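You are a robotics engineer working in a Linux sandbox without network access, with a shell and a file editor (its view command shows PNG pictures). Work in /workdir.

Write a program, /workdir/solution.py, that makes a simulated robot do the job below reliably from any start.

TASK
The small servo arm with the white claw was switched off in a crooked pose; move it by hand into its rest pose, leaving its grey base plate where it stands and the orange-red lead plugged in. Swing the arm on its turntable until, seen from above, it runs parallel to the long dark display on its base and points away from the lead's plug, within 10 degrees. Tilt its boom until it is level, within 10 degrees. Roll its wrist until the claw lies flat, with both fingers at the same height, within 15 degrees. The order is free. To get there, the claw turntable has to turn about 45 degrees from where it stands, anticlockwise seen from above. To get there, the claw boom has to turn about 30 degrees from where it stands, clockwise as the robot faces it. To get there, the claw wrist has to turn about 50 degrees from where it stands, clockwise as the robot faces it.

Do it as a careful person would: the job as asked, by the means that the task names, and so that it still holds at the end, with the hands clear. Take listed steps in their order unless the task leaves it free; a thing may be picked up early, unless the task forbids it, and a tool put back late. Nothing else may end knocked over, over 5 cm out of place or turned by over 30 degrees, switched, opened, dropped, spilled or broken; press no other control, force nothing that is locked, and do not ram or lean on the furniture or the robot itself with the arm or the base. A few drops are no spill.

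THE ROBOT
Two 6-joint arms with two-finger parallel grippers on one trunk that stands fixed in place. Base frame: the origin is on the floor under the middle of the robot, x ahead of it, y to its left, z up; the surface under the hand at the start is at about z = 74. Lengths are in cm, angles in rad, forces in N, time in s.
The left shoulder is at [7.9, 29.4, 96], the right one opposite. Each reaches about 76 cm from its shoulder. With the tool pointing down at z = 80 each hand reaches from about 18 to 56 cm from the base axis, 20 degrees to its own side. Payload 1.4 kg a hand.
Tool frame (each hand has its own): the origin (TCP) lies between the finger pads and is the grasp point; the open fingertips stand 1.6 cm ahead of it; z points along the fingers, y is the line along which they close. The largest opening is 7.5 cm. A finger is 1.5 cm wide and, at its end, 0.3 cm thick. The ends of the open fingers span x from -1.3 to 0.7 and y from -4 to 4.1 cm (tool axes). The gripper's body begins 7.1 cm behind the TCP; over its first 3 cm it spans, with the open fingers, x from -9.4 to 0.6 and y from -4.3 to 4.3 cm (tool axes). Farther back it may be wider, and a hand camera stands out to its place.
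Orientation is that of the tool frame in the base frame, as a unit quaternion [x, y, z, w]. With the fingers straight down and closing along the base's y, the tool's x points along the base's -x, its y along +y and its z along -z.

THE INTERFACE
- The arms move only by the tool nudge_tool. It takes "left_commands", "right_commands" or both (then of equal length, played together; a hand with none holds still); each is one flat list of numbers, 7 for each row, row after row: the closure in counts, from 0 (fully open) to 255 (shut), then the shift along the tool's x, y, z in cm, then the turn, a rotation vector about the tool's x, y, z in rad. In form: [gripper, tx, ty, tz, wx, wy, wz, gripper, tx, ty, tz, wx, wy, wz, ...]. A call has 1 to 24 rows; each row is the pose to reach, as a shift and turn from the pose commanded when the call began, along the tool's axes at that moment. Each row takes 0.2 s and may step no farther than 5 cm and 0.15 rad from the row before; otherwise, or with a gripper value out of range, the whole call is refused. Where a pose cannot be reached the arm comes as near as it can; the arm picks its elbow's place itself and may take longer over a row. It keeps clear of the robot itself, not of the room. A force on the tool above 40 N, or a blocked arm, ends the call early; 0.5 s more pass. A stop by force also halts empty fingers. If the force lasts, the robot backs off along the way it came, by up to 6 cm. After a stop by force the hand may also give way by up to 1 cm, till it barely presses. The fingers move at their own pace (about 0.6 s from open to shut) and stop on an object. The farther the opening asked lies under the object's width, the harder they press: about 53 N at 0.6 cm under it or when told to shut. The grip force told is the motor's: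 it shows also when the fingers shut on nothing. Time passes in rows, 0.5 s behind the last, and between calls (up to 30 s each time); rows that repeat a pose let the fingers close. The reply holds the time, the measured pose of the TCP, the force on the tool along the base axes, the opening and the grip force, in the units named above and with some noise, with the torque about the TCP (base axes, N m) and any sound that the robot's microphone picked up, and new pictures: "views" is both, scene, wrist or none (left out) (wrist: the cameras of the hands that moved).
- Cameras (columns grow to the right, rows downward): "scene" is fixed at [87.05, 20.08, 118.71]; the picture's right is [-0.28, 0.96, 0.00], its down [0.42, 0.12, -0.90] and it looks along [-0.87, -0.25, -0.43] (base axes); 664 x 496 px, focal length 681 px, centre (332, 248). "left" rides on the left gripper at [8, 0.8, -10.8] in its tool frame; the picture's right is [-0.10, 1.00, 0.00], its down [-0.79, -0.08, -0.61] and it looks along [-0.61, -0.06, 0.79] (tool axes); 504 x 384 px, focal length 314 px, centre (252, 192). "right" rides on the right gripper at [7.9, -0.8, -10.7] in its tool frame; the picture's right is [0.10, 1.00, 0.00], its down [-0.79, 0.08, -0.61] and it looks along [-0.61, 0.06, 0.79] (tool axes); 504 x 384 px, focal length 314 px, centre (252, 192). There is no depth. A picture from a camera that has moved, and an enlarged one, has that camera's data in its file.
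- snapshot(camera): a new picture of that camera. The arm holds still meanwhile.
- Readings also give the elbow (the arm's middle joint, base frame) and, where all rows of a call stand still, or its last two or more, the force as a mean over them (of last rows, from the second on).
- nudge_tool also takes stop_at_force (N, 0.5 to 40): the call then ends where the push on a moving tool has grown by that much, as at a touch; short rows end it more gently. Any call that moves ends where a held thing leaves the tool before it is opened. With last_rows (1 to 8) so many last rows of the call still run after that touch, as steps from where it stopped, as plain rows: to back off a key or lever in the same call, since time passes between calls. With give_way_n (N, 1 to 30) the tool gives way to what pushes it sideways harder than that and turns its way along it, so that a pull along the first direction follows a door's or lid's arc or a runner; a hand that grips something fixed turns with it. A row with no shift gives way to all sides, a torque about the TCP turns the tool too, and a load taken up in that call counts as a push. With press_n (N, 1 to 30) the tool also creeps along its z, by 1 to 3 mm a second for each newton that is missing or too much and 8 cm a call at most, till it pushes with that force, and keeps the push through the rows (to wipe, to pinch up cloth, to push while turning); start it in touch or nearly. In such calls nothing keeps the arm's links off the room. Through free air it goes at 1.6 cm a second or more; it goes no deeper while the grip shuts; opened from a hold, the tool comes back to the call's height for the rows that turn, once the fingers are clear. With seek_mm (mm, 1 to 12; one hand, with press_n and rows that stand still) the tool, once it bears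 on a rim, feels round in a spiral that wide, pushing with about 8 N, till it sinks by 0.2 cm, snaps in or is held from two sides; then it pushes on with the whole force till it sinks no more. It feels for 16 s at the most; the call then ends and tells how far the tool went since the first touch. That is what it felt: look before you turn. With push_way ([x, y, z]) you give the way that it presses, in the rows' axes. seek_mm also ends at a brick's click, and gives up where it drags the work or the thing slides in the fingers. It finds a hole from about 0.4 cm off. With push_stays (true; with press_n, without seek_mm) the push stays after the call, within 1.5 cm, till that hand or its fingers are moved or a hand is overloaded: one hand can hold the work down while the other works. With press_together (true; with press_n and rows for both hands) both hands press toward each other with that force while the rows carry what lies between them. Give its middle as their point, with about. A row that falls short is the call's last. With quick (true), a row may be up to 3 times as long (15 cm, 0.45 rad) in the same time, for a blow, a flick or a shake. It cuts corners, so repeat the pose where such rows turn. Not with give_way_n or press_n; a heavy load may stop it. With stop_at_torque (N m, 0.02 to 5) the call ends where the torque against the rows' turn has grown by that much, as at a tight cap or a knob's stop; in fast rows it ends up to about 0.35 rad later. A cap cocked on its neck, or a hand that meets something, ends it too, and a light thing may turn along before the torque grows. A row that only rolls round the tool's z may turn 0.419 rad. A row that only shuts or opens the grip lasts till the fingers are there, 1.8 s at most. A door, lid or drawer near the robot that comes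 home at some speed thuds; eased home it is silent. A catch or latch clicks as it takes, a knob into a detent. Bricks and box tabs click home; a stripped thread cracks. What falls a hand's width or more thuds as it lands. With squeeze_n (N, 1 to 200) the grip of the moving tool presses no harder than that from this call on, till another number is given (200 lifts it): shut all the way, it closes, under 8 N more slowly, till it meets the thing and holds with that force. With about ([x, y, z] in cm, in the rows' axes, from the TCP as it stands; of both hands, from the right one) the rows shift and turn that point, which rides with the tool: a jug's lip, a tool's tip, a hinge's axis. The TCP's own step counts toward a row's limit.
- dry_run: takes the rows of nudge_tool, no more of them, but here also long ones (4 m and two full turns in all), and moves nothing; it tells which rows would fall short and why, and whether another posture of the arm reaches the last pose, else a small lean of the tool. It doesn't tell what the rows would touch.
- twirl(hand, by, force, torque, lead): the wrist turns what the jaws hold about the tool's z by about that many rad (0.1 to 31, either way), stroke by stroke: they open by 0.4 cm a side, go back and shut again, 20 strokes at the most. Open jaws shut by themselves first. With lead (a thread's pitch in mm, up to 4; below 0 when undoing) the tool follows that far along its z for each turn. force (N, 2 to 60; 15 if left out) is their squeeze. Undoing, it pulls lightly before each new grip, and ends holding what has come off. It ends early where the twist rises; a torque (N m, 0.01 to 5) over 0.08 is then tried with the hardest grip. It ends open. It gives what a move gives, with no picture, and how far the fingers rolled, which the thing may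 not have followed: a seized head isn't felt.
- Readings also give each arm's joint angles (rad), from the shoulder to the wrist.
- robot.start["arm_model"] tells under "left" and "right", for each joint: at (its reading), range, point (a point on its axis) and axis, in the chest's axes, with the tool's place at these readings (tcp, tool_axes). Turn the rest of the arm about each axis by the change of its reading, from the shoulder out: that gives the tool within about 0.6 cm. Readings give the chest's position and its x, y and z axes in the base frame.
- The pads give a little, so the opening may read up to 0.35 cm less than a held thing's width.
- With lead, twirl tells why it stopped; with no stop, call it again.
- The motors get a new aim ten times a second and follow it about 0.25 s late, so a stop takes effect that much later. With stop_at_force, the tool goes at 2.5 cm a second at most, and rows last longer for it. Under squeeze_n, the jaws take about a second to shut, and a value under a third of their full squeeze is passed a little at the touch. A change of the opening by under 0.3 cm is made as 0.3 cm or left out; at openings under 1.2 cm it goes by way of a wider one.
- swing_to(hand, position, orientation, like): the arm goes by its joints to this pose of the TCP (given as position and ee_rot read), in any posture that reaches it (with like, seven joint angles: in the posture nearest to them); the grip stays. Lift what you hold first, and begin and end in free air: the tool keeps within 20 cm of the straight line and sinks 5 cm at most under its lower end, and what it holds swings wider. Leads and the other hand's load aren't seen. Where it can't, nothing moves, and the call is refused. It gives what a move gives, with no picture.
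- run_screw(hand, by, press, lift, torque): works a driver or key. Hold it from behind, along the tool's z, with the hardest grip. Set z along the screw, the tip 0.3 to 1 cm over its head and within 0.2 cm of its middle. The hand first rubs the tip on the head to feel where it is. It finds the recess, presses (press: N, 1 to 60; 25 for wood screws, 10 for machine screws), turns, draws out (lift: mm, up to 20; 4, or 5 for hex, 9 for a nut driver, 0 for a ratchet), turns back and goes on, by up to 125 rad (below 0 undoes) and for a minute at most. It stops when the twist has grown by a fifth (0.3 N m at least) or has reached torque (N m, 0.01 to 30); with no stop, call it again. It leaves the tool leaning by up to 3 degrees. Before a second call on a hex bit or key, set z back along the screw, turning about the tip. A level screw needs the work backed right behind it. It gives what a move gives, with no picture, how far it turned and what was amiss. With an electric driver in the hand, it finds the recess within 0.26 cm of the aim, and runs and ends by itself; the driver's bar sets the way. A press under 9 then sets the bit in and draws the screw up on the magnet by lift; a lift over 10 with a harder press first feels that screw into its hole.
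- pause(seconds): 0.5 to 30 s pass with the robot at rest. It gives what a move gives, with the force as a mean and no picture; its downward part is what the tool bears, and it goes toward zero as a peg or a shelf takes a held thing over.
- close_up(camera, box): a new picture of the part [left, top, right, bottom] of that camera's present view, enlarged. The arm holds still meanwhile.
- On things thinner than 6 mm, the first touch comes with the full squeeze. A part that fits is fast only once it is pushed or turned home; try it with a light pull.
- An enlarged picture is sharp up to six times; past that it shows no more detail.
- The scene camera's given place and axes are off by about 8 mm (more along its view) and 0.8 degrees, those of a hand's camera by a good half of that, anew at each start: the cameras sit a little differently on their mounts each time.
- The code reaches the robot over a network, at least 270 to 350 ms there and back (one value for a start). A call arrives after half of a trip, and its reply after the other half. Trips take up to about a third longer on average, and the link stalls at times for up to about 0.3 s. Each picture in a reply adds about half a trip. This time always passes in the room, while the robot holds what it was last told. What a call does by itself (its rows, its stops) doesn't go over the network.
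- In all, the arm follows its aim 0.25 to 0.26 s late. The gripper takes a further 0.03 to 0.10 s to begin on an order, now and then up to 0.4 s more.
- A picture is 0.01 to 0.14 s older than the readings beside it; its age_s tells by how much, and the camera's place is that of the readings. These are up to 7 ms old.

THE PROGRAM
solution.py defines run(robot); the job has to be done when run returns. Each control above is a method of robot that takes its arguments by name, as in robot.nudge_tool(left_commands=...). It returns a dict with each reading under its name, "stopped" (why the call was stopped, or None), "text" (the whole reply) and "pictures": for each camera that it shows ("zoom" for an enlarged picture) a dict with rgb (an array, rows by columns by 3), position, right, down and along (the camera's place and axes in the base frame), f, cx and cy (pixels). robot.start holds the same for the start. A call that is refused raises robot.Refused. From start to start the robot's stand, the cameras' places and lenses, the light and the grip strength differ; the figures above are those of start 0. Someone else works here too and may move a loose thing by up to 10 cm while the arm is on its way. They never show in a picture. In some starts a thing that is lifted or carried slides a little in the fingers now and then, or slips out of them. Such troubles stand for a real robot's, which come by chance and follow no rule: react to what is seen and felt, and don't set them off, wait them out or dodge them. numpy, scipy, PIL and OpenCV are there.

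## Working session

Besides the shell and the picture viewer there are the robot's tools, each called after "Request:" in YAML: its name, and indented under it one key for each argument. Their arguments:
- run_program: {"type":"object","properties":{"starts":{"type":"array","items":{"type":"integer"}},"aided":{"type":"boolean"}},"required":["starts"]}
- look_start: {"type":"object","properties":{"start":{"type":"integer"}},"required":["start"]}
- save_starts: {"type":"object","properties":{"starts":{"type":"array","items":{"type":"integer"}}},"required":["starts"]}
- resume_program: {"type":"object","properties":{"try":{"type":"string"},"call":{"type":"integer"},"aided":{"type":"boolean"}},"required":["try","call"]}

Start 0 reads:
time: 0.0
left_position: [34.61, 18.95, 96.13]
left_ee_rot: [0.001, 1.0, -0.004, 0.002]
left_wrist_force: [-1.1, 1.0, -0.6]
left_moment: [0.0, 0.0, 0.01]
left_width: 7.49
left_finger_force: 0.0
left_joint angles: [0.319, 0.286, 0.0, 1.571, 1.279, 1.564, 0.319]
left_elbow: [15.01, 26.99, 121.3]
right_position: [30.98, -12.7, 99.64]
right_ee_rot: [0.0, 1.0, 0.0, 0.005]
right_wrist_force: [0.3, -0.2, -0.7]
right_moment: [0.01, -0.02, -0.03]
right_width: 7.49
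right_finger_force: 0.1
right_joint angles: [0.534, 0.26, 0.0, 1.464, 1.408, 1.576, 0.534]
right_elbow: [13.51, -25.5, 121.51]
chest position: [0.01, 0.01, 95.99]
chest axes: [[1.0, -0.0002, 0.0], [0.0002, 1.0, 0.0], [0.0, 0.0, 1.0]]
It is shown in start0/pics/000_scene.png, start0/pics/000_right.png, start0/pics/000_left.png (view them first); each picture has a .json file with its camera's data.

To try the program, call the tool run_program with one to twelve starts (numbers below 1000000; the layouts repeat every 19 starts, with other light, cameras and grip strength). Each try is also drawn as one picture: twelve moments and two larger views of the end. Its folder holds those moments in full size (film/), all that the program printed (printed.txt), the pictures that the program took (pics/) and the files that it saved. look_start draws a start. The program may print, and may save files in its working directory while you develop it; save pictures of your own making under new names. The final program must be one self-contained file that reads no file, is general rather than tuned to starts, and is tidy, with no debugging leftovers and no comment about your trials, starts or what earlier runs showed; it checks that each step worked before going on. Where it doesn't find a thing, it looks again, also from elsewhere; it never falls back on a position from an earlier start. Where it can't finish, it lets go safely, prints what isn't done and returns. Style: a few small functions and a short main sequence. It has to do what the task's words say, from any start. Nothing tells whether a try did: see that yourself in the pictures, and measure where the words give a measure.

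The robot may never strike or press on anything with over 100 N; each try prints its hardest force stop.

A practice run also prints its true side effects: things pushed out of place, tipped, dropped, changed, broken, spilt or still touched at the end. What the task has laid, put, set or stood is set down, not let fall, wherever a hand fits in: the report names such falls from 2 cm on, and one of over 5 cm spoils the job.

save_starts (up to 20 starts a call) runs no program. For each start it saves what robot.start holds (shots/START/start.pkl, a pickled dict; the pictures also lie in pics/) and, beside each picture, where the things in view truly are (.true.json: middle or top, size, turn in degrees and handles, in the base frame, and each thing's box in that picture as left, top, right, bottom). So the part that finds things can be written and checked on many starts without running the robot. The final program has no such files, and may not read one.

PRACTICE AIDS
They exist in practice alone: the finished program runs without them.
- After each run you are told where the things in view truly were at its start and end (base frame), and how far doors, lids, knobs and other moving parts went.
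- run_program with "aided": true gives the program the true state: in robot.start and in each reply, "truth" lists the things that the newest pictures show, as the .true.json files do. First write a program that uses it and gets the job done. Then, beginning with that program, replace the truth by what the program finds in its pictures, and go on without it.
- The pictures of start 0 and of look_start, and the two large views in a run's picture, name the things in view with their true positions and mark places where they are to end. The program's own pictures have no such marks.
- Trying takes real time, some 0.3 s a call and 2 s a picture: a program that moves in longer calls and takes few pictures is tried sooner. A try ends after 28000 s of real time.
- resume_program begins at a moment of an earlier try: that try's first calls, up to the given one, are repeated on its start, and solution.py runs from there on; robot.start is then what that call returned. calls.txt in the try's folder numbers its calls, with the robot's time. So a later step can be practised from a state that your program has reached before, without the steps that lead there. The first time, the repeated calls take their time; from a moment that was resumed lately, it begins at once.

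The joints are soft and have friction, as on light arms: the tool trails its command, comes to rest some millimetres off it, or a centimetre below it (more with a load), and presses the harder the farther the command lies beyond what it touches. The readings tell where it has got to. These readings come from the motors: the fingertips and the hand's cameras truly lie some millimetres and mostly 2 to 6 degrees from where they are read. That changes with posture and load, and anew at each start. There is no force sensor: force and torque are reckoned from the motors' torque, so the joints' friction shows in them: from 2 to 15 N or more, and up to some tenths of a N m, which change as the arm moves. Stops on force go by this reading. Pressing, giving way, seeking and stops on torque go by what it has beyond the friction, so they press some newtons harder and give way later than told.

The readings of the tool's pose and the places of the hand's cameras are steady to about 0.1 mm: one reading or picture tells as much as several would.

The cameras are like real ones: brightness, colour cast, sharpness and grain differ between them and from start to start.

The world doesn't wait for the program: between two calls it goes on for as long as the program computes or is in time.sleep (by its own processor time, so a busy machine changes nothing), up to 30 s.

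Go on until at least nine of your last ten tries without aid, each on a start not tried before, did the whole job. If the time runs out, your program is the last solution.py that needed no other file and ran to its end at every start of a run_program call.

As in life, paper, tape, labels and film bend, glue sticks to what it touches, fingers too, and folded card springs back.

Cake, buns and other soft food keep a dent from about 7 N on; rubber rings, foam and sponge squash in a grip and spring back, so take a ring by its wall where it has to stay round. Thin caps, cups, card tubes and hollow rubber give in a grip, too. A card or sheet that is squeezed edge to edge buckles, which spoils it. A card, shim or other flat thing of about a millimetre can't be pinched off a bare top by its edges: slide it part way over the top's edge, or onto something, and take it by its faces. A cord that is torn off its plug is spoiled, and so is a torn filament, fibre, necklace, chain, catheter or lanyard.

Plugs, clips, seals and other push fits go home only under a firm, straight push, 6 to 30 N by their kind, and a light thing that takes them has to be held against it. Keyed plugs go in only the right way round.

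```bash
cd /workdir; ls -laR . | head -50; cat start0/pics/*.json; nproc; free -g; python3 -V; pip list 2>/dev/null
```

```text
.:
total 16
drwxr-xr-x  4 agent agent 4096 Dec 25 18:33 .
drwxr-xr-x 22 root  root  4096 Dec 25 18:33 ..
drwxr-xr-x  2 agent agent 4096 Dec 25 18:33 pics
drwxr-xr-x  3 agent agent 4096 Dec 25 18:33 start0

./pics:
total 8
drwxr-xr-x 2 agent agent 4096 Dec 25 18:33 .
drwxr-xr-x 4 agent agent 4096 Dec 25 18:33 ..

./start0:
total 12
drwxr-xr-x 3 agent agent 4096 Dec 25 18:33 .
drwxr-xr-x 4 agent agent 4096 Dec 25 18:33 ..
drwxr-xr-x 2 agent agent 4096 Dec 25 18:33 pics

./start0/pics:
total 1036
drwxr-xr-x 2 agent agent   4096 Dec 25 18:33 .
drwxr-xr-x 3 agent agent   4096 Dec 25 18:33 ..
-rw-r--r-- 1 agent agent    196 Jan  1  1970 000_left.json
-rw-r--r-- 1 agent agent 301623 Jan  1  1970 000_left.png
-rw-r--r-- 1 agent agent    197 Jan  1  1970 000_right.json
-rw-r--r-- 1 agent agent 260808 Jan  1  1970 000_right.png
-rw-r--r-- 1 agent agent    195 Jan  1  1970 000_scene.json
-rw-r--r-- 1 agent agent 471270 Jan  1  1970 000_scene.png
{"position": [26.64, 19.8, 106.89], "right": [0.0996, 0.995, -0.0095], "down": [0.7851, -0.0728, 0.6152], "along": [0.6114, -0.0688, -0.7883], "f": 313.8, "cx": 252.0, "cy": 192.0, "age_s": 0.017}{"position": [22.89, -13.48, 110.22], "right": [-0.0968, 0.9953, -0.0017], "down": [0.7813, 0.077, 0.6193], "along": [0.6166, 0.0587, -0.7851], "f": 313.8, "cx": 252.0, "cy": 192.0, "age_s": 0.027}{"position": [87.05, 20.08, 118.71], "right": [-0.2784, 0.9605, 0.0], "down": [0.417, 0.1209, -0.9008], "along": [-0.8652, -0.2508, -0.4342], "f": 681.4, "cx": 332.0, "cy": 248.0, "age_s": 0.045}2
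               total        used        free      shared  buff/cache   available
Mem:               3           0           3           0           0           3
Swap:              0           0           0
Python 3.13.15
```

View /workdir/start0/pics/000_scene.png

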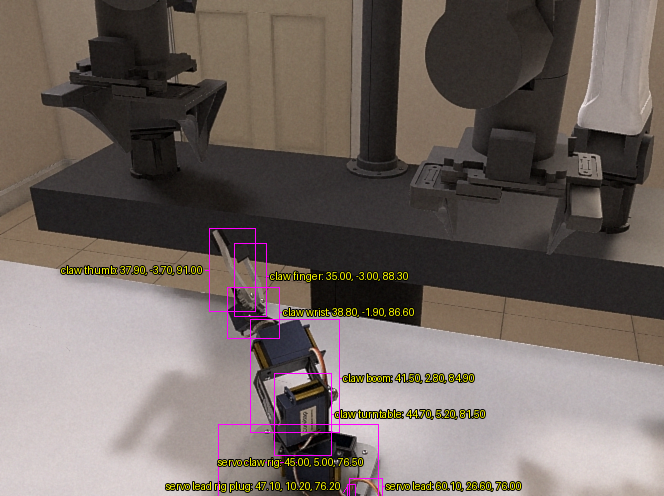

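View /workdir/start0/pics/000_right.png

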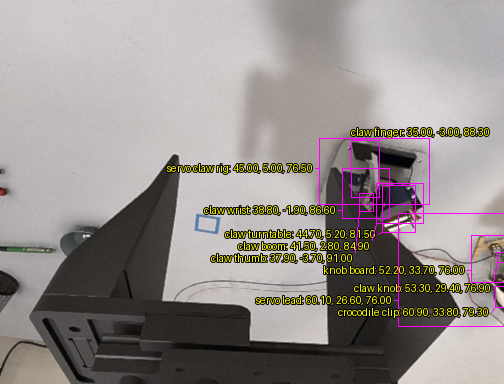

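View /workdir/start0/pics/000_left.png

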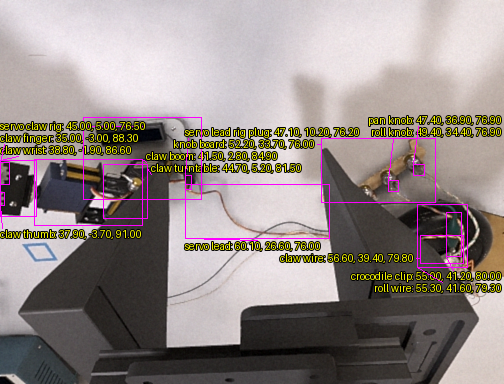

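Request:
save_starts:
  starts: [0,1,2,3,4,5,6,7,8,9,10,11,12,13,14,15,16,17,18]

```text
shots/0: start.pkl, pics/000_scene.true.json, pics/000_right.true.json, pics/000_left.true.json
shots/1: start.pkl, pics/000_scene.true.json, pics/000_right.true.json, pics/000_left.true.json
shots/2: start.pkl, pics/000_scene.true.json, pics/000_right.true.json, pics/000_left.true.json
shots/3: start.pkl, pics/000_scene.true.json, pics/000_right.true.json, pics/000_left.true.json
shots/4: start.pkl, pics/000_scene.true.json, pics/000_right.true.json, pics/000_left.true.json
shots/5: start.pkl, pics/000_scene.true.json, pics/000_right.true.json, pics/000_left.true.json
shots/6: start.pkl, pics/000_scene.true.json, pics/000_right.true.json, pics/000_left.true.json
shots/7: start.pkl, pics/000_scene.true.json, pics/000_right.true.json, pics/000_left.true.json
shots/8: start.pkl, pics/000_scene.true.json, pics/000_right.true.json, pics/000_left.true.json
shots/9: start.pkl, pics/000_scene.true.json, pics/000_right.true.json, pics/000_left.true.json
shots/10: start.pkl, pics/000_scene.true.json, pics/000_right.true.json, pics/000_left.true.json
shots/11: start.pkl, pics/000_scene.true.json, pics/000_right.true.json, pics/000_left.true.json
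shots/12: start.pkl, pics/000_scene.true.json, pics/000_right.true.json, pics/000_left.true.json
shots/13: start.pkl, pics/000_scene.true.json, pics/000_right.true.json, pics/000_left.true.json
shots/14: start.pkl, pics/000_scene.true.json, pics/000_right.true.json, pics/000_left.true.json
shots/15: start.pkl, pics/000_scene.true.json, pics/000_right.true.json, pics/000_left.true.json
shots/16: start.pkl, pics/000_scene.true.json, pics/000_right.true.json, pics/000_left.true.json
shots/17: start.pkl, pics/000_scene.true.json, pics/000_right.true.json, pics/000_left.true.json
shots/18: start.pkl, pics/000_scene.true.json, pics/000_right.true.json, pics/000_left.true.json
```

```bash
cd /workdir; ls -R shots/0; cat shots/0/pics/000_scene.true.json; echo; cat shots/0/pics/000_left.true.json; echo; python3 -c "
import pickle
d=pickle.load(open('shots/0/start.pkl','rb'))
for k,v in d.items():
    if k=='pictures':
        for c,p in v.items(): print(c,{a:(b if a!='rgb' else b.shape) for a,b in p.items()})
    else: print(k,v)
"; python3 -c "
import numpy, scipy, cv2, PIL
print(numpy.__version__, scipy.__version__, cv2.__version__, PIL.__version__)"; which gcc g++ cc; python3 -c "help('modules')" 2>/dev/null | tail -80
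```

```text
shots/0:
pics
start.pkl

shots/0/pics:
000_left.json
000_left.png
000_left.true.json
000_right.json
000_right.png
000_right.true.json
000_scene.json
000_scene.png
000_scene.true.json
{"time_s": 0.0, "things": [{"name": "claw turntable", "centre": [44.7, 5.2, 81.5], "moves": "turns", "axis": [0.0, 0.0, 1.0], "pivot": [45.0, 5.0, 79.0], "now": -45.0, "shut_open": [-75.0, 75.0], "box": [274, 373, 331, 455]}, {"name": "claw boom", "centre": [41.5, 2.8, 84.9], "moves": "turns", "axis": [-0.71, 0.71, 0.0], "pivot": [45.0, 5.0, 82.6], "now": 29.9, "shut_open": [-25.0, 50.0], "box": [250, 319, 339, 432]}, {"name": "claw wrist", "centre": [38.8, -1.9, 86.6], "moves": "turns", "axis": [-0.61, -0.61, 0.5], "pivot": [45.0, 5.0, 82.6], "now": 50.0, "shut_open": [-75.0, 75.0], "box": [227, 287, 279, 338]}, {"name": "claw thumb", "centre": [37.9, -3.7, 91.0], "moves": "turns", "axis": [-0.31, 0.77, 0.56], "pivot": [39.2, -1.7, 88.6], "now": 17.5, "shut_open": [0.0, 35.0], "box": [209, 228, 255, 311]}, {"name": "claw finger", "centre": [35.0, -3.0, 88.3], "moves": "turns", "axis": [0.31, -0.77, -0.56], "pivot": [37.8, -1.3, 87.2], "now": 17.5, "shut_open": [0.0, 35.0], "box": [234, 243, 266, 316]}, {"name": "servo lead rig plug", "centre": [47.1, 10.2, 76.2], "size": [0.3, 1.2, 1.2], "yaw": -90.0, "tilt": 0, "foot_top_z": [75.6, 76.8], "box": [347, 484, 355, 496]}, {"name": "servo claw rig", "centre": [45.0, 5.0, 76.5], "size": [12.0, 11.0, 4.9], "yaw": -90.0, "tilt": 0, "foot_top_z": [74.0, 78.9], "box": [218, 424, 378, 496]}, {"name": "roll knob", "centre": [49.4, 34.4, 76.9], "handles": [[49.3, 34.4, 77.2]], "moves": "turns", "axis": [0.0, 0.0, 1.0], "pivot": [49.3, 34.4, 76.0], "now": -0.0, "shut_open": [-150.0, 150.0]}, {"name": "claw knob", "centre": [53.3, 29.4, 76.9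], "handles": [[53.3, 29.4, 77.2]], "moves": "turns", "axis": [0.0, 0.0, 1.0], "pivot": [53.3, 29.4, 76.0], "now": 0.0, "shut_open": [-150.0, 150.0]}, {"name": "pan knob", "centre": [47.4, 36.9, 76.9], "handles": [[47.4, 36.9, 77.2]], "moves": "turns", "axis": [0.0, 0.0, 1.0], "pivot": [47.4, 36.9, 76.0], "now": 0.0, "shut_open": [-150.0, 150.0]}, {"name": "knob board", "centre": [52.2, 33.7, 76.0], "size": [14.7, 9.1, 4.1], "yaw": -52.0, "tilt": 0, "foot_top_z": [74.0, 78.1]}, {"name": "servo lead", "centre": [60.1, 26.6, 76.0], "corners": [[69.0, 40.2, 77.6], [64.3, 41.7, 81.9], [47.1, 10.1, 77.5], [47.1, 10.1, 77.5]], "top_z": 83.0, "box": [349, 478, 382, 496]}, {"name": "crocodile clip", "centre": [55.0, 41.2, 80.0], "size": [6.0, 3.6, 1.3], "yaw": -142.0, "tilt": 0, "foot_top_z": [79.3, 80.6]}, {"name": "claw wire", "centre": [56.6, 39.4, 79.8], "corners": [[59.7, 42.9, 80.1], [54.9, 41.6, 81.0], [57.9, 33.8, 78.0], [57.9, 33.8, 78.0]], "top_z": 81.0}, {"name": "crocodile clip", "centre": [60.9, 33.8, 79.3], "size": [5.1, 1.5, 2.8], "yaw": -142.0, "tilt": 0, "foot_top_z": [77.9, 80.7]}, {"name": "roll wire", "centre": [55.3, 41.6, 79.3], "corners": [[60.5, 43.5, 80.1], [60.1, 43.6, 80.3], [52.4, 38.5, 77.5], [52.3, 37.7, 77.0]], "top_z": 80.4}]}
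{"time_s": 0.0, "things": [{"name": "claw turntable", "centre": [44.7, 5.2, 81.5], "moves": "turns", "axis": [0.0, 0.0, 1.0], "pivot": [45.0, 5.0, 79.0], "now": -45.0, "shut_open": [-75.0, 75.0], "box": [103, 164, 147, 218]}, {"name": "claw boom", "centre": [41.5, 2.8, 84.9], "moves": "turns", "axis": [-0.71, 0.71, 0.0], "pivot": [45.0, 5.0, 82.6], "now": 29.9, "shut_open": [-25.0, 50.0], "box": [34, 159, 142, 225]}, {"name": "claw wrist", "centre": [38.8, -1.9, 86.6], "moves": "turns", "axis": [-0.61, -0.61, 0.5], "pivot": [45.0, 5.0, 82.6], "now": 50.0, "shut_open": [-75.0, 75.0], "box": [0, 160, 36, 216]}, {"name": "claw thumb", "centre": [37.9, -3.7, 91.0], "moves": "turns", "axis": [-0.31, 0.77, 0.56], "pivot": [39.2, -1.7, 88.6], "now": 17.5, "shut_open": [0.0, 35.0], "box": [0, 192, 4, 205]}, {"name": "claw finger", "centre": [35.0, -3.0, 88.3], "moves": "turns", "axis": [0.31, -0.77, -0.56], "pivot": [37.8, -1.3, 87.2], "now": 17.5, "shut_open": [0.0, 35.0], "box": [0, 162, 9, 184]}, {"name": "servo lead rig plug", "centre": [47.1, 10.2, 76.2], "size": [0.3, 1.2, 1.2], "yaw": -90.0, "tilt": 0, "foot_top_z": [75.6, 76.8], "box": [185, 175, 191, 189]}, {"name": "servo claw rig", "centre": [45.0, 5.0, 76.5], "size": [12.0, 11.0, 4.9], "yaw": -90.0, "tilt": 0, "foot_top_z": [74.0, 78.9], "box": [83, 117, 201, 199]}, {"name": "roll knob", "centre": [49.4, 34.4, 76.9], "handles": [[49.3, 34.4, 77.2]], "moves": "turns", "axis": [0.0, 0.0, 1.0], "pivot": [49.3, 34.4, 76.0], "now": -0.0, "shut_open": [-150.0, 150.0], "box": [388, 180, 398, 191]}, {"name": "claw knob", "centre": [53.3, 29.4, 76.9], "handles": [[53.3, 29.4, 77.2]], "moves": "turns", "axis": [0.0, 0.0, 1.0], "pivot": [53.3, 29.4, 76.0], "now": 0.0, "shut_open": [-150.0, 150.0]}, {"name": "pan knob", "centre":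 [47.4, 36.9, 76.9], "handles": [[47.4, 36.9, 77.2]], "moves": "turns", "axis": [0.0, 0.0, 1.0], "pivot": [47.4, 36.9, 76.0], "now": 0.0, "shut_open": [-150.0, 150.0], "box": [413, 164, 424, 175]}, {"name": "knob board", "centre": [52.2, 33.7, 76.0], "size": [14.7, 9.1, 4.1], "yaw": -52.0, "tilt": 0, "foot_top_z": [74.0, 78.1], "box": [321, 138, 435, 202]}, {"name": "servo lead", "centre": [60.1, 26.6, 76.0], "corners": [[69.0, 40.2, 77.6], [64.3, 41.7, 81.9], [47.1, 10.1, 77.5], [47.1, 10.1, 77.5]], "top_z": 83.0, "box": [185, 184, 329, 238]}, {"name": "crocodile clip", "centre": [55.0, 41.2, 80.0], "size": [6.0, 3.6, 1.3], "yaw": -142.0, "tilt": 0, "foot_top_z": [79.3, 80.6], "box": [446, 212, 461, 256]}, {"name": "claw wire", "centre": [56.6, 39.4, 79.8], "corners": [[59.7, 42.9, 80.1], [54.9, 41.6, 81.0], [57.9, 33.8, 78.0], [57.9, 33.8, 78.0]], "top_z": 81.0, "box": [420, 235, 463, 263]}, {"name": "crocodile clip", "centre": [60.9, 33.8, 79.3], "size": [5.1, 1.5, 2.8], "yaw": -142.0, "tilt": 0, "foot_top_z": [77.9, 80.7]}, {"name": "roll wire", "centre": [55.3, 41.6, 79.3], "corners": [[60.5, 43.5, 80.1], [60.1, 43.6, 80.3], [52.4, 38.5, 77.5], [52.3, 37.7, 77.0]], "top_z": 80.4, "box": [417, 204, 467, 267]}]}
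stopped None
text time: 0.0
left_position: [34.61, 18.95, 96.13]
left_ee_rot: [0.001, 1.0, -0.004, 0.002]
left_wrist_force: [-1.1, 1.0, -0.6]
left_moment: [0.0, 0.0, 0.01]
left_width: 7.49
left_finger_force: 0.0
left_joint angles: [0.319, 0.286, 0.0, 1.571, 1.279, 1.564, 0.319]
left_elbow: [15.01, 26.99, 121.3]
right_position: [30.98, -12.7, 99.64]
right_ee_rot: [0.0, 1.0, 0.0, 0.005]
right_wrist_force: [0.3, -0.2, -0.7]
right_moment: [0.01, -0.02, -0.03]
right_width: 7.49
right_finger_force: 0.1
right_joint angles: [0.534, 0.26, 0.0, 1.464, 1.408, 1.576, 0.534]
right_elbow: [13.51, -25.5, 121.51]
chest position: [0.01, 0.01, 95.99]
chest axes: [[1.0, -0.0002, 0.0], [0.0002, 1.0, 0.0], [0.0, 0.0, 1.0]]
time 0.0
left_position [34.61, 18.95, 96.13]
left_ee_rot [0.001, 1.0, -0.004, 0.002]
left_wrist_force [-1.1, 1.0, -0.6]
left_moment [0.0, 0.0, 0.01]
left_width 7.49
left_finger_force 0.0
left_joint angles [0.319, 0.286, 0.0, 1.571, 1.279, 1.564, 0.319]
left_elbow [15.01, 26.99, 121.3]
right_position [30.98, -12.7, 99.64]
right_ee_rot [0.0, 1.0, 0.0, 0.005]
right_wrist_force [0.3, -0.2, -0.7]
right_moment [0.01, -0.02, -0.03]
right_width 7.49
right_finger_force 0.1
right_joint angles [0.534, 0.26, 0.0, 1.464, 1.408, 1.576, 0.534]
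right_elbow [13.51, -25.5, 121.51]
chest position [0.01, 0.01, 95.99]
chest axes [[1.0, -0.0002, 0.0], [0.0002, 1.0, 0.0], [0.0, 0.0, 1.0]]
scene {'position': array([ 87.05,  20.08, 118.71]), 'right': array([-0.2784,  0.9605,  0.    ]), 'down': array([ 0.417 ,  0.1209, -0.9008]), 'along': array([-0.8652, -0.2508, -0.4342]), 'f': 681.4, 'cx': 332.0, 'cy': 248.0, 'age_s': 0.045, 'rgb': (496, 664, 3)}
right {'position': array([ 22.89, -13.48, 110.22]), 'right': array([-0.0968,  0.9953, -0.0017]), 'down': array([0.7813, 0.077 , 0.6193]), 'along': array([ 0.6166,  0.0587, -0.7851]), 'f': 313.8, 'cx': 252.0, 'cy': 192.0, 'age_s': 0.027, 'rgb': (384, 504, 3)}
left {'position': array([ 26.64,  19.8 , 106.89]), 'right': array([ 0.0996,  0.995 , -0.0095]), 'down': array([ 0.7851, -0.0728,  0.6152]), 'along': array([ 0.6114, -0.0688, -0.7883]), 'f': 313.8, 'cx': 252.0, 'cy': 192.0, 'age_s': 0.017, 'rgb': (384, 504, 3)}
arm_model {'left': {'at': [0.32009, 0.28658, 0.0, 1.56992, 1.27898, 1.56399, 0.31922], 'range': [[-2.58309, 3.01942], [-1.53589, 2.05949], [0.0, 0.0], [0.03491, 3.05433], [-1.53589, 1.53589], [0.03491, 3.10669], [-2.05949, 2.05949]], 'point': [[6.0, 30.0, -4.09], [7.9, 29.37, 0.0], [7.9, 29.37, 0.0], [14.98, 27.02, 25.32], [38.9, 19.09, 24.17], [42.69, 17.84, 16.8], [38.95, 19.05, 13.24]], 'axis': [[0.0, 0.0, -1.0], [0.3147, 0.9492, 0.0], [0.0, 0.0, 0.0], [0.3147, 0.9492, 0.0], [0.3147, 0.9492, 0.0], [0.9492, -0.3147, 0.006], [-0.0035, 0.0083, 1.0]], 'slides': [False, False, False, False, False, False, False], 'tcp': [34.6, 18.95, 0.13], 'tool_axes': [[-1.0, 0.0009, -0.0035], [0.001, 1.0, -0.0083], [0.0035, -0.0083, -1.0]]}, 'right': {'at': [0.53459, 0.25936, 0.0, 1.46503, 1.40866, 1.57533, 0.53372], 'range': [[-2.58309, 3.01942], [-1.53589, 2.05949], [0.0, 0.0], [0.03491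, 3.05433], [-1.53589, 1.53589], [0.03491, 3.10669], [-2.05949, 2.05949]], 'point': [[6.0, -30.0, -4.09], [7.72, -28.98, 0.0], [7.72, -28.98, 0.0], [13.54, -25.53, 25.52], [35.17, -12.73, 27.7], [38.62, -10.68, 20.34], [35.26, -12.69, 16.77]], 'axis': [[0.0, 0.0, 1.0], [-0.5095, 0.8605, 0.0], [0.0, 0.0, 0.0], [-0.5095, 0.8605, 0.0], [-0.5095, 0.8605, 0.0], [-0.8605, -0.5094, -0.0087], [0.0098, 0.0006, -1.0]], 'slides': [False, False, False, False, False, False, False], 'tcp': [30.99, -12.69, 3.63], 'tool_axes': [[-1.0, -0.0007, -0.0098], [-0.0007, 1.0, 0.0006], [0.0098, 0.0006, -1.0]]}}
2.3.5 1.16.1 4.12.0 12.3.0
__future__          _string             fileinput           resource
__hello__           _strptime           fnmatch             rlcompleter
__phello__          _struct             fractions           robot_link
_abc                _suggestions        fsspec              runpy
_aix_support        _symtable           ftplib              sched
_android_support    _sysconfig          functools           scipy
_apple_support      _sysconfigdata__linux_x86_64-linux-gnu gc                  secrets
_ast                _testbuffer         genericpath         select
_asyncio            _testcapi           getopt              selectors
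_bisect             _testclinic         getpass             shelve
_blake2             _testclinic_limited gettext             shlex
_bz2                _testexternalinspection glfw                shutil
_codecs             _testimportmultiple glob                signal
_codecs_cn          _testinternalcapi   graphlib            site
_codecs_hk          _testlimitedcapi    grp                 smtplib
_codecs_iso2022     _testmultiphase     gzip                socket
_codecs_jp          _testsinglephase    hashlib             socketserver
_codecs_kr          _thread             heapq               sqlite3
_codecs_tw          _threading_local    hmac                sre_compile
_collections        _tokenize           html                sre_constants
_collections_abc    _tracemalloc        http                sre_parse
_colorize           _typing             idlelib             ssl
_compat_pickle      _uuid               imaplib             stat
_compression        _warnings           importlib           statistics
_contextvars        _weakref            importlib_resources string
_csv                _weakrefset         inspect             stringprep
_ctypes             _xxtestfuzz         io                  struct
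_ctypes_test        _zoneinfo           ipaddress           subprocess
_curses             abc                 itertools           symtable
_curses_panel       absl                json                sys
_datetime           antigravity         keyword             sysconfig
_dbm                argparse            linecache           syslog
_decimal            array               locale              tabnanny
_elementtree        ast                 logging             tarfile
_functools          asyncio             lzma                tempfile
_gdbm               atexit              mailbox             termios
_hashlib            base64              marshal             test
_heapq              bdb                 math                textwrap
_imp                binascii            mimetypes           this
_interpchannels     bisect              mmap                threading
_interpqueues       builtins            modulefinder        time
_interpreters       bz2                 mujoco              timeit
_io                 cProfile            multiprocessing     tkinter
_ios_support        calendar            netrc               token
_json               cmath               ntpath              tokenize
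_locale             cmd                 nturl2path          tomllib
_lsprof             code                numbers             trace
_lzma               codecs              numpy               traceback
_markupbase         codeop              opcode              tracemalloc
_md5                collections         operator            tty
_multibytecodec     colorsys            optparse            turtle
_multiprocessing    compileall          os                  turtledemo
_opcode             concurrent          pathlib             types
_opcode_metadata    configparser        pdb                 typing
_operator           contextlib          pickle              typing_extensions
_osx_support        contextvars         pickletools         unicodedata
_pickle             copy                pkgutil             unittest
_posixshmem         copyreg             platform            urllib
_posixsubprocess    csv                 plistlib            uuid
_py_abc             ctypes              poplib              venv
_pydatetime         curses              posix               warnings
_pydecimal          cv2                 posixpath           wave
_pyio               dataclasses         pprint              weakref
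_pylong             datetime            profile             webbrowser
_pyrepl             dbm                 pstats              wsgiref
_queue              decimal             pty                 xml
_random             difflib             pwd                 xmlrpc
_sha1               dis                 py_compile          xxlimited
_sha2               doctest             pyclbr              xxlimited_35
_sha3               email               pydoc               xxsubtype
_signal             encodings           pydoc_data          zipapp
_sitebuiltins       ensurepip           pyexpat             zipfile
_socket             enum                queue               zipimport
_sqlite3            errno               quopri              zipp
_sre                etils               random              zlib
_ssl                faulthandler        re                  zoneinfo

Enter any module name to get more help.  Or, type "modules spam" to search
for modules whose name or summary contain the string "spam".
which: no gcc in (/usr/local/sbin:/usr/local/bin:/usr/sbin:/usr/bin:/sbin:/bin)
which: no g++ in (/usr/local/sbin:/usr/local/bin:/usr/sbin:/usr/bin:/sbin:/bin)
which: no cc in (/usr/local/sbin:/usr/local/bin:/usr/sbin:/usr/bin:/sbin:/bin)
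```

```bash
cd /workdir; mkdir -p dev view; cat > dev/table.py <<'E'
import json,glob,pickle,sys,os
import numpy as np
for s in sorted(int(x) for x in os.listdir('shots')):
    th={}
    for c in ['scene','left','right']:
        f=f'shots/{s}/pics/000_{c}.true.json'
        if os.path.exists(f):
            for t in json.load(open(f))['things']: th[t['name']]=t
    d=pickle.load(open(f'shots/{s}/start.pkl','rb'))
    r=th['servo claw rig']
    print(s,'rig',r['centre'],r['yaw'],r['size'],'tt',th['claw turntable']['now'],th['claw turntable']['pivot'],'boom',th['claw boom']['now'],th['claw boom']['axis'],'wr',th['claw wrist']['now'],th['claw wrist']['axis'],'claw',th['claw thumb']['now'],'plug',th.get('servo lead rig plug',{}).get('centre'),'board',th.get('knob board',{}).get('centre'))
    print('     L',d['left_position'],'R',d['right_position'],'cam',d['pictures']['scene']['position'],d['pictures']['scene']['along'],d['pictures']['scene']['f'],d['pictures']['left']['f'],d['chest position'], [k for k in th if not k.startswith(('claw','servo','roll','pan','knob','croc'))])
E
python3 dev/table.py
python3 - <<'E'
import cv2,numpy as np
ims=[cv2.imread(f'/workdir/shots/{s}/pics/000_scene.png') for s in range(19)]
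for k in range(0,19,6):
    g=ims[k:k+6]
    g=[cv2.resize(i,(664,496)) for i in g]
    while len(g)<6: g.append(np.zeros_like(g[0]))
    cv2.imwrite(f'/workdir/view/scene_{k}.png',np.vstack([np.hstack(g[:3]),np.hstack(g[3:])]))
E
```

```text
0 rig [45.0, 5.0, 76.5] -90.0 [12.0, 11.0, 4.9] tt -45.0 [45.0, 5.0, 79.0] boom 29.9 [-0.71, 0.71, 0.0] wr 50.0 [-0.61, -0.61, 0.5] claw 17.5 plug [47.1, 10.2, 76.2] board [52.2, 33.7, 76.0]
     L [34.61, 18.95, 96.13] R [30.98, -12.7, 99.64] cam [ 87.05  20.08 118.71] [-0.8652 -0.2508 -0.4342] 681.4 313.8 [0.01, 0.01, 95.99] []
1 rig [50.0, 0.0, 76.5] -90.0 [12.0, 11.0, 4.9] tt -45.0 [50.0, 0.0, 79.0] boom 29.9 [-0.71, 0.71, 0.0] wr 50.0 [-0.61, -0.61, 0.5] claw 17.5 plug [52.1, 5.2, 76.2] board [57.2, 28.7, 76.0]
     L [31.83, 9.66, 96.14] R [30.83, -12.57, 100.85] cam [ 34.67  60.18 116.91] [-0.0032 -0.9464 -0.3228] 681.4 313.8 [0.0, 0.01, 96.0] ['tilt knob', 'tilt wire']
2 rig [50.0, 5.0, 76.5] -90.0 [12.0, 11.0, 4.9] tt -45.0 [50.0, 5.0, 79.0] boom 29.9 [-0.71, 0.71, 0.0] wr 50.0 [-0.61, -0.61, 0.5] claw 17.5 plug None board [57.2, 33.7, 76.0]
     L [30.11, 14.09, 99.28] R [30.12, -14.53, 96.1] cam [ 93.69   4.43 121.82] [-0.8765 -0.0639 -0.4772] 681.4 313.8 [0.0, 0.01, 95.99] []
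3 rig [45.0, 5.0, 76.5] -90.0 [12.0, 11.0, 4.9] tt -45.0 [45.0, 5.0, 79.0] boom 29.9 [-0.71, 0.71, 0.0] wr 50.0 [-0.61, -0.61, 0.5] claw 17.5 plug [47.1, 10.2, 76.2] board [52.2, 33.7, 76.0]
     L [30.71, 12.72, 96.01] R [31.13, -11.9, 100.27] cam [ 89.76 -12.5  116.47] [-0.9054  0.1766 -0.3862] 681.4 313.8 [-0.0, -0.0, 96.01] ['tilt knob']
4 rig [50.0, 0.0, 76.5] -90.0 [12.0, 11.0, 4.9] tt -45.0 [50.0, 0.0, 79.0] boom 29.9 [-0.71, 0.71, 0.0] wr 50.0 [-0.61, -0.61, 0.5] claw 17.5 plug [52.1, 5.2, 76.2] board [57.2, 28.7, 76.0]
     L [30.96, 12.12, 96.1] R [30.39, -13.06, 96.06] cam [ 97.63  -0.77 107.18] [-0.9739  0.0096 -0.2267] 681.4 313.8 [-0.0, 0.0, 96.01] ['tilt knob']
5 rig [50.0, 5.0, 76.5] -90.0 [12.0, 11.0, 4.9] tt -45.0 [50.0, 5.0, 79.0] boom 29.9 [-0.71, 0.71, 0.0] wr 50.0 [-0.61, -0.61, 0.5] claw 17.5 plug [52.1, 10.2, 76.2] board [57.2, 33.7, 76.0]
     L [34.72, 18.5, 96.11] R [30.55, -13.04, 98.1] cam [ 95.55   5.12 115.66] [-0.9234 -0.0274 -0.3828] 681.4 313.8 [0.02, -0.0, 96.0] ['weight disc']
6 rig [45.0, 5.0, 76.5] -90.0 [12.0, 11.0, 4.9] tt -45.0 [45.0, 5.0, 79.0] boom 29.9 [-0.71, 0.71, 0.0] wr 50.0 [-0.61, -0.61, 0.5] claw 17.5 plug None board [52.2, 33.7, 76.0]
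     L [31.27, 11.34, 96.14] R [26.32, -7.51, 101.62] cam [ 88.53   1.47 121.3 ] [-0.8818  0.0118 -0.4714] 681.4 313.8 [-0.01, 0.01, 95.98] ['tilt wire']
7 rig [50.0, 0.0, 76.5] -90.0 [12.0, 11.0, 4.9] tt -45.0 [50.0, 0.0, 79.0] boom 29.9 [-0.71, 0.71, 0.0] wr 50.0 [-0.61, -0.61, 0.5] claw 17.5 plug None board [57.2, 28.7, 76.0]
     L [25.92, 8.08, 99.29] R [33.86, -20.07, 96.06] cam [ 97.88   2.36 107.91] [-0.9629 -0.1248 -0.2391] 681.4 313.8 [0.0, 0.02, 96.02] ['test cube']
8 rig [50.0, 5.0, 76.5] -90.0 [12.0, 11.0, 4.9] tt -45.0 [50.0, 5.0, 79.0] boom 29.9 [-0.71, 0.71, 0.0] wr 50.0 [-0.61, -0.61, 0.5] claw 17.5 plug [52.1, 10.2, 76.2] board [57.2, 33.7, 76.0]
     L [31.05, 12.31, 96.12] R [30.62, -12.89, 96.1] cam [ 98.4    0.15 106.4 ] [-0.9778  0.     -0.2097] 681.4 313.8 [0.02, -0.0, 95.99] []
9 rig [45.0, 5.0, 76.5] -90.0 [12.0, 11.0, 4.9] tt -45.0 [45.0, 5.0, 79.0] boom 29.9 [-0.71, 0.71, 0.0] wr 50.0 [-0.61, -0.61, 0.5] claw 17.5 plug [47.1, 10.2, 76.2] board [52.2, 33.7, 76.0]
     L [31.17, 11.85, 96.13] R [31.89, -10.01, 96.17] cam [ 92.8   -2.24 108.12] [-0.9692  0.0486 -0.2413] 681.4 313.8 [0.0, -0.01, 95.98] ['tilt knob']
10 rig [50.0, 0.0, 76.5] -90.0 [12.0, 11.0, 4.9] tt -45.0 [50.0, 0.0, 79.0] boom 29.9 [-0.71, 0.71, 0.0] wr 50.0 [-0.61, -0.61, 0.5] claw 17.5 plug [52.1, 5.2, 76.2] board [57.2, 28.7, 76.0]
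     L [26.21, 7.1, 101.76] R [35.52, -17.08, 96.0] cam [ 95.65  -6.78 117.28] [-0.913   0.0112 -0.4078] 681.4 313.8 [-0.02, -0.01, 96.0] []
11 rig [50.0, 5.0, 76.5] -90.0 [12.0, 11.0, 4.9] tt -45.0 [50.0, 5.0, 79.0] boom 29.9 [-0.71, 0.71, 0.0] wr 50.0 [-0.61, -0.61, 0.5] claw 17.5 plug None board [57.2, 33.7, 76.0]
     L [29.56, 15.49, 101.55] R [30.94, -12.6, 98.81] cam [ 93.8    7.94 120.1 ] [-0.8864 -0.0855 -0.455 ] 681.4 313.8 [-0.0, -0.0, 96.0] []
12 rig [50.0, 0.0, 76.5] -90.0 [12.0, 11.0, 4.9] tt -45.0 [50.0, 0.0, 79.0] boom 29.9 [-0.71, 0.71, 0.0] wr 50.0 [-0.61, -0.61, 0.5] claw 17.5 plug None board [57.2, 28.7, 76.0]
     L [26.4, 7.49, 101.46] R [35.29, -17.45, 96.07] cam [ 96.16   2.46 114.2 ] [-0.9279 -0.1136 -0.3551] 681.4 313.8 [0.02, -0.01, 96.01] []
13 rig [50.0, 5.0, 76.5] -90.0 [12.0, 11.0, 4.9] tt -45.0 [50.0, 5.0, 79.0] boom 29.9 [-0.71, 0.71, 0.0] wr 50.0 [-0.61, -0.61, 0.5] claw 17.5 plug [52.1, 10.2, 76.2] board [57.2, 33.7, 76.0]
     L [35.3, 17.65, 96.13] R [30.81, -12.68, 96.15] cam [ 9.6210e+01 -8.0000e-02  1.1378e+02] [-0.937   0.0395 -0.3472] 681.4 313.8 [-0.01, 0.0, 96.02] ['weight disc']
14 rig [50.0, 0.0, 76.5] -90.0 [12.0, 11.0, 4.9] tt -45.0 [50.0, 0.0, 79.0] boom 29.9 [-0.71, 0.71, 0.0] wr 50.0 [-0.61, -0.61, 0.5] claw 17.5 plug None board [57.2, 28.7, 76.0]
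     L [26.6, 6.59, 96.09] R [37.13, -20.94, 96.06] cam [ 98.75  -1.49 106.68] [-0.9721 -0.0937 -0.215 ] 681.4 313.8 [0.01, 0.01, 96.0] ['test cube']
15 rig [50.0, 5.0, 76.5] -90.0 [12.0, 11.0, 4.9] tt -45.0 [50.0, 5.0, 79.0] boom 29.9 [-0.71, 0.71, 0.0] wr 50.0 [-0.61, -0.61, 0.5] claw 17.5 plug [52.1, 10.2, 76.2] board [57.2, 33.7, 76.0]
     L [29.24, 16.11, 98.75] R [30.67, -12.74, 96.06] cam [ 97.04   6.66 110.21] [-0.9574 -0.06   -0.2826] 681.4 313.8 [-0.0, 0.02, 96.0] []
16 rig [50.0, 0.0, 76.5] -90.0 [12.0, 11.0, 4.9] tt -45.0 [50.0, 0.0, 79.0] boom 29.9 [-0.71, 0.71, 0.0] wr 50.0 [-0.61, -0.61, 0.5] claw 17.5 plug [52.1, 5.2, 76.2] board [57.2, 28.7, 76.0]
     L [32.09, 9.18, 96.35] R [32.76, -21.67, 96.07] cam [ 96.15   6.49 112.1 ] [-0.934  -0.1638 -0.3174] 681.4 313.8 [0.02, -0.0, 95.99] ['test cube']
17 rig [50.0, 5.0, 76.5] -90.0 [12.0, 11.0, 4.9] tt -45.0 [50.0, 5.0, 79.0] boom 29.9 [-0.71, 0.71, 0.0] wr 50.0 [-0.61, -0.61, 0.5] claw 17.5 plug [52.1, 10.2, 76.2] board [57.2, 33.7, 76.0]
     L [35.47, 17.24, 96.15] R [25.08, -10.44, 101.35] cam [ 97.42   6.79 108.2 ] [-0.9686 -0.0387 -0.2457] 681.4 313.8 [0.01, -0.01, 96.01] ['weight disc']
18 rig [50.0, 5.0, 76.5] -90.0 [12.0, 11.0, 4.9] tt -45.0 [50.0, 5.0, 79.0] boom 29.9 [-0.71, 0.71, 0.0] wr 50.0 [-0.61, -0.61, 0.5] claw 17.5 plug [52.1, 10.2, 76.2] board [57.2, 33.7, 76.0]
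     L [30.42, 13.7, 96.11] R [30.57, -13.07, 96.08] cam [ 96.71  -1.18 113.43] [-0.9407  0.0203 -0.3388] 681.4 313.8 [-0.01, -0.0, 96.01] []
```

View /workdir/view/scene_0.png

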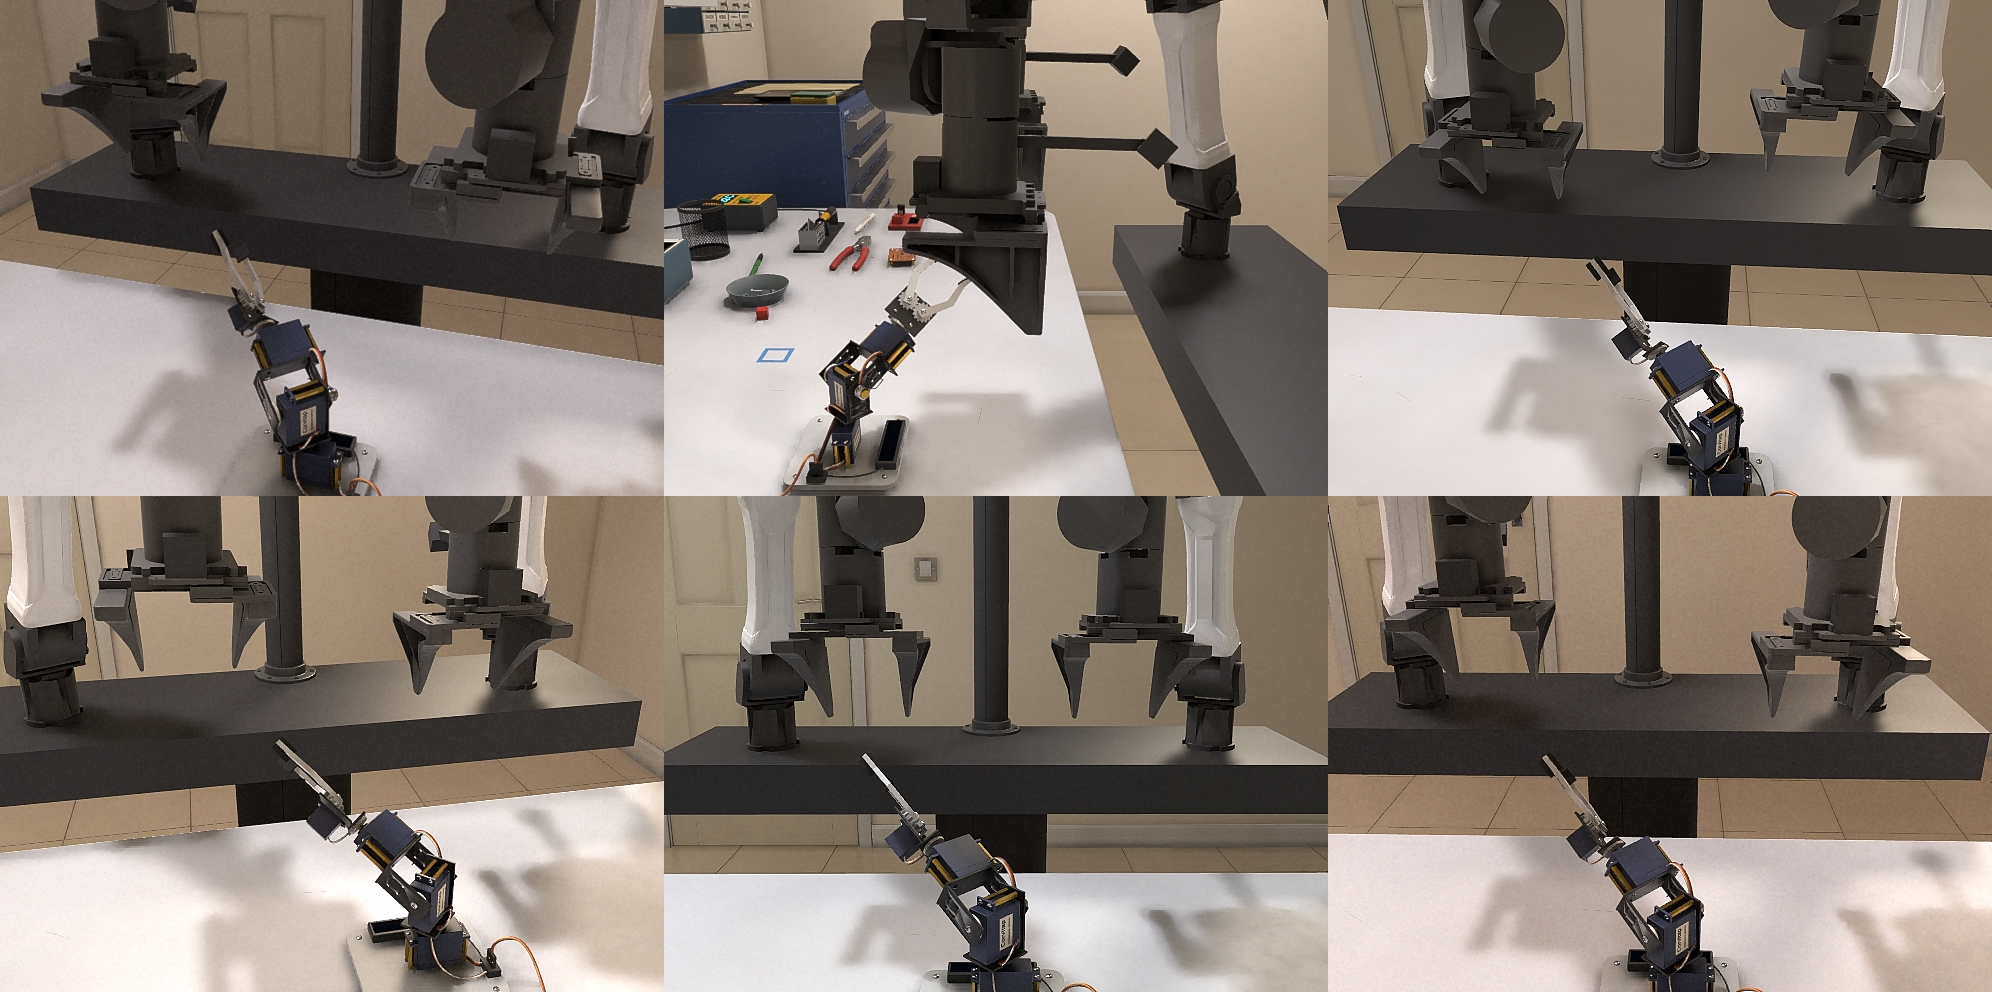

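View /workdir/view/scene_6.png

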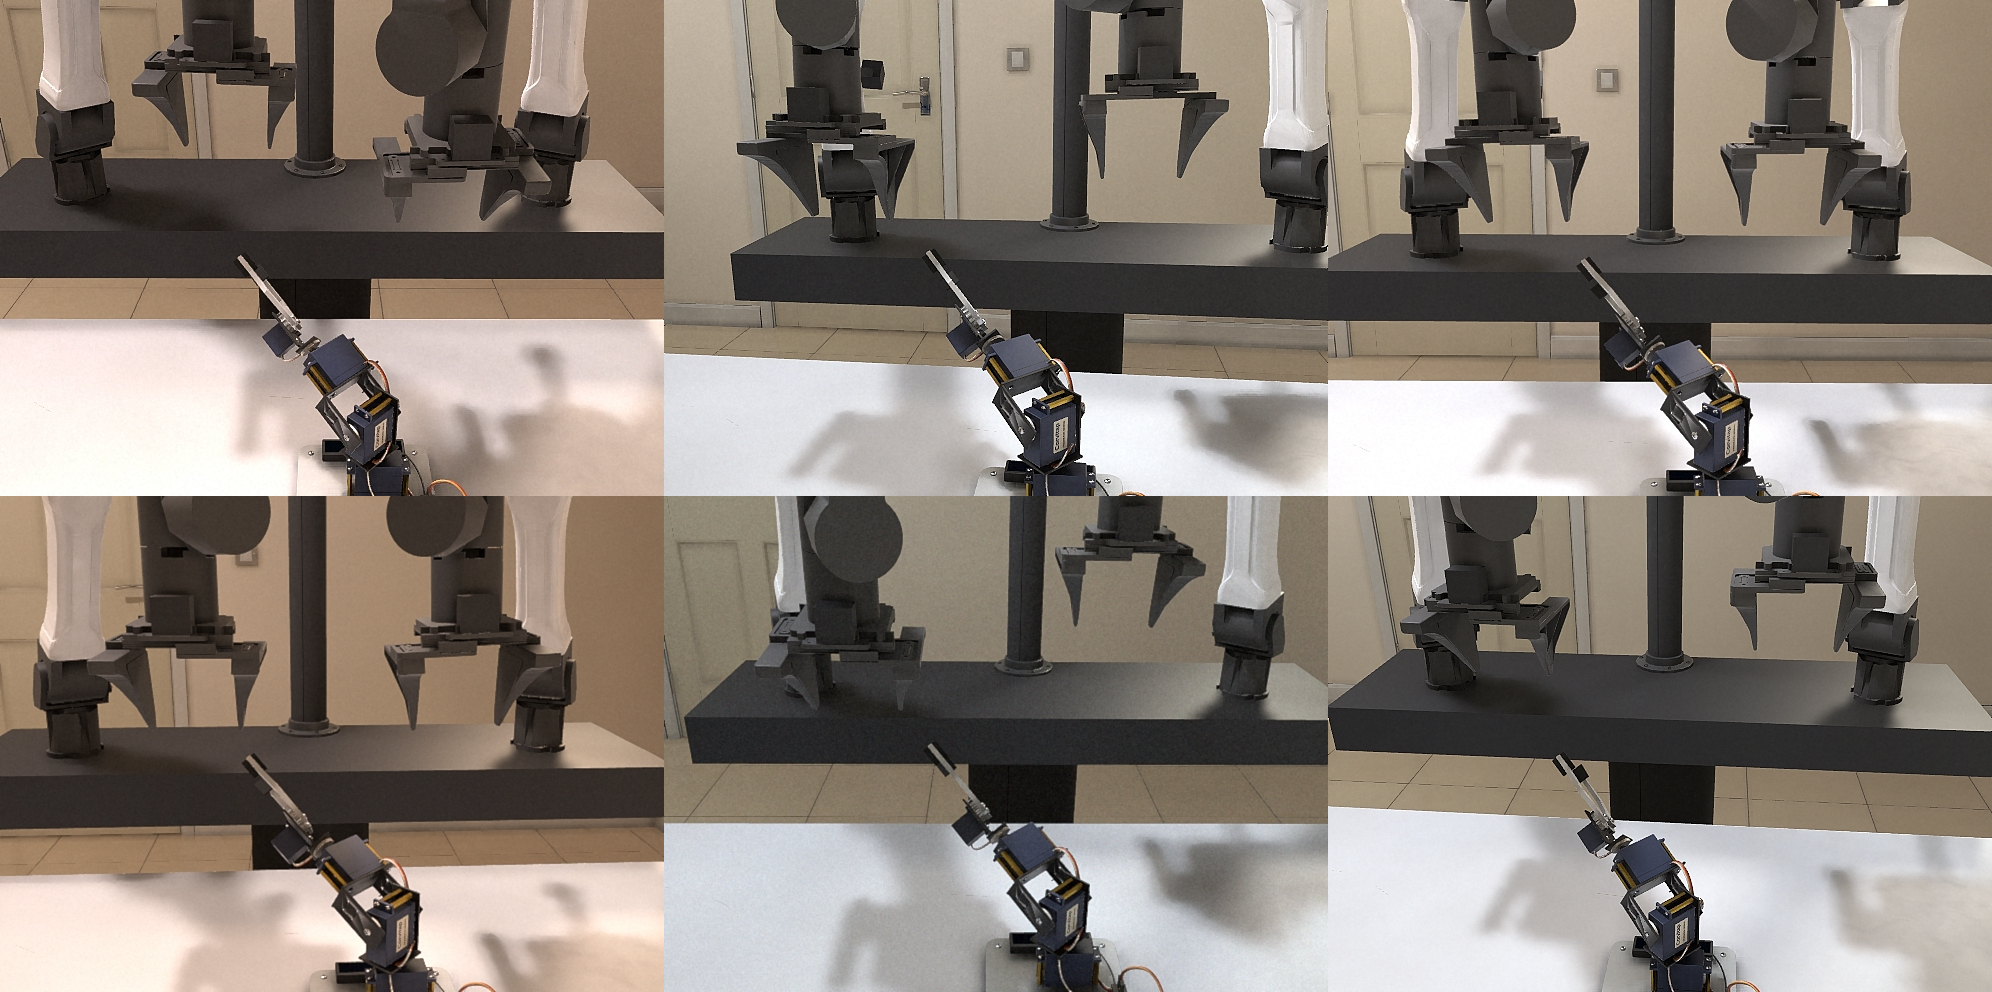

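Request:
save_starts:
  starts: [19,20,21,38,39,40,1000,1001,1002,1003,50000,50001,50002,999990,999991,999992]

```text
shots/19: start.pkl, pics/000_scene.true.json, pics/000_right.true.json, pics/000_left.true.json
shots/20: start.pkl, pics/000_scene.true.json, pics/000_right.true.json, pics/000_left.true.json
shots/21: start.pkl, pics/000_scene.true.json, pics/000_right.true.json, pics/000_left.true.json
shots/38: start.pkl, pics/000_scene.true.json, pics/000_right.true.json, pics/000_left.true.json
shots/39: start.pkl, pics/000_scene.true.json, pics/000_right.true.json, pics/000_left.true.json
shots/40: start.pkl, pics/000_scene.true.json, pics/000_right.true.json, pics/000_left.true.json
shots/1000: start.pkl, pics/000_scene.true.json, pics/000_right.true.json, pics/000_left.true.json
shots/1001: start.pkl, pics/000_scene.true.json, pics/000_right.true.json, pics/000_left.true.json
shots/1002: start.pkl, pics/000_scene.true.json, pics/000_right.true.json, pics/000_left.true.json
shots/1003: start.pkl, pics/000_scene.true.json, pics/000_right.true.json, pics/000_left.true.json
shots/50000: start.pkl, pics/000_scene.true.json, pics/000_right.true.json, pics/000_left.true.json
shots/50001: start.pkl, pics/000_scene.true.json, pics/000_right.true.json, pics/000_left.true.json
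shots/50002: start.pkl, pics/000_scene.true.json, pics/000_right.true.json, pics/000_left.true.json
shots/999990: start.pkl, pics/000_scene.true.json, pics/000_right.true.json, pics/000_left.true.json
shots/999991: start.pkl, pics/000_scene.true.json, pics/000_right.true.json, pics/000_left.true.json
shots/999992: start.pkl, pics/000_scene.true.json, pics/000_right.true.json, pics/000_left.true.json
```

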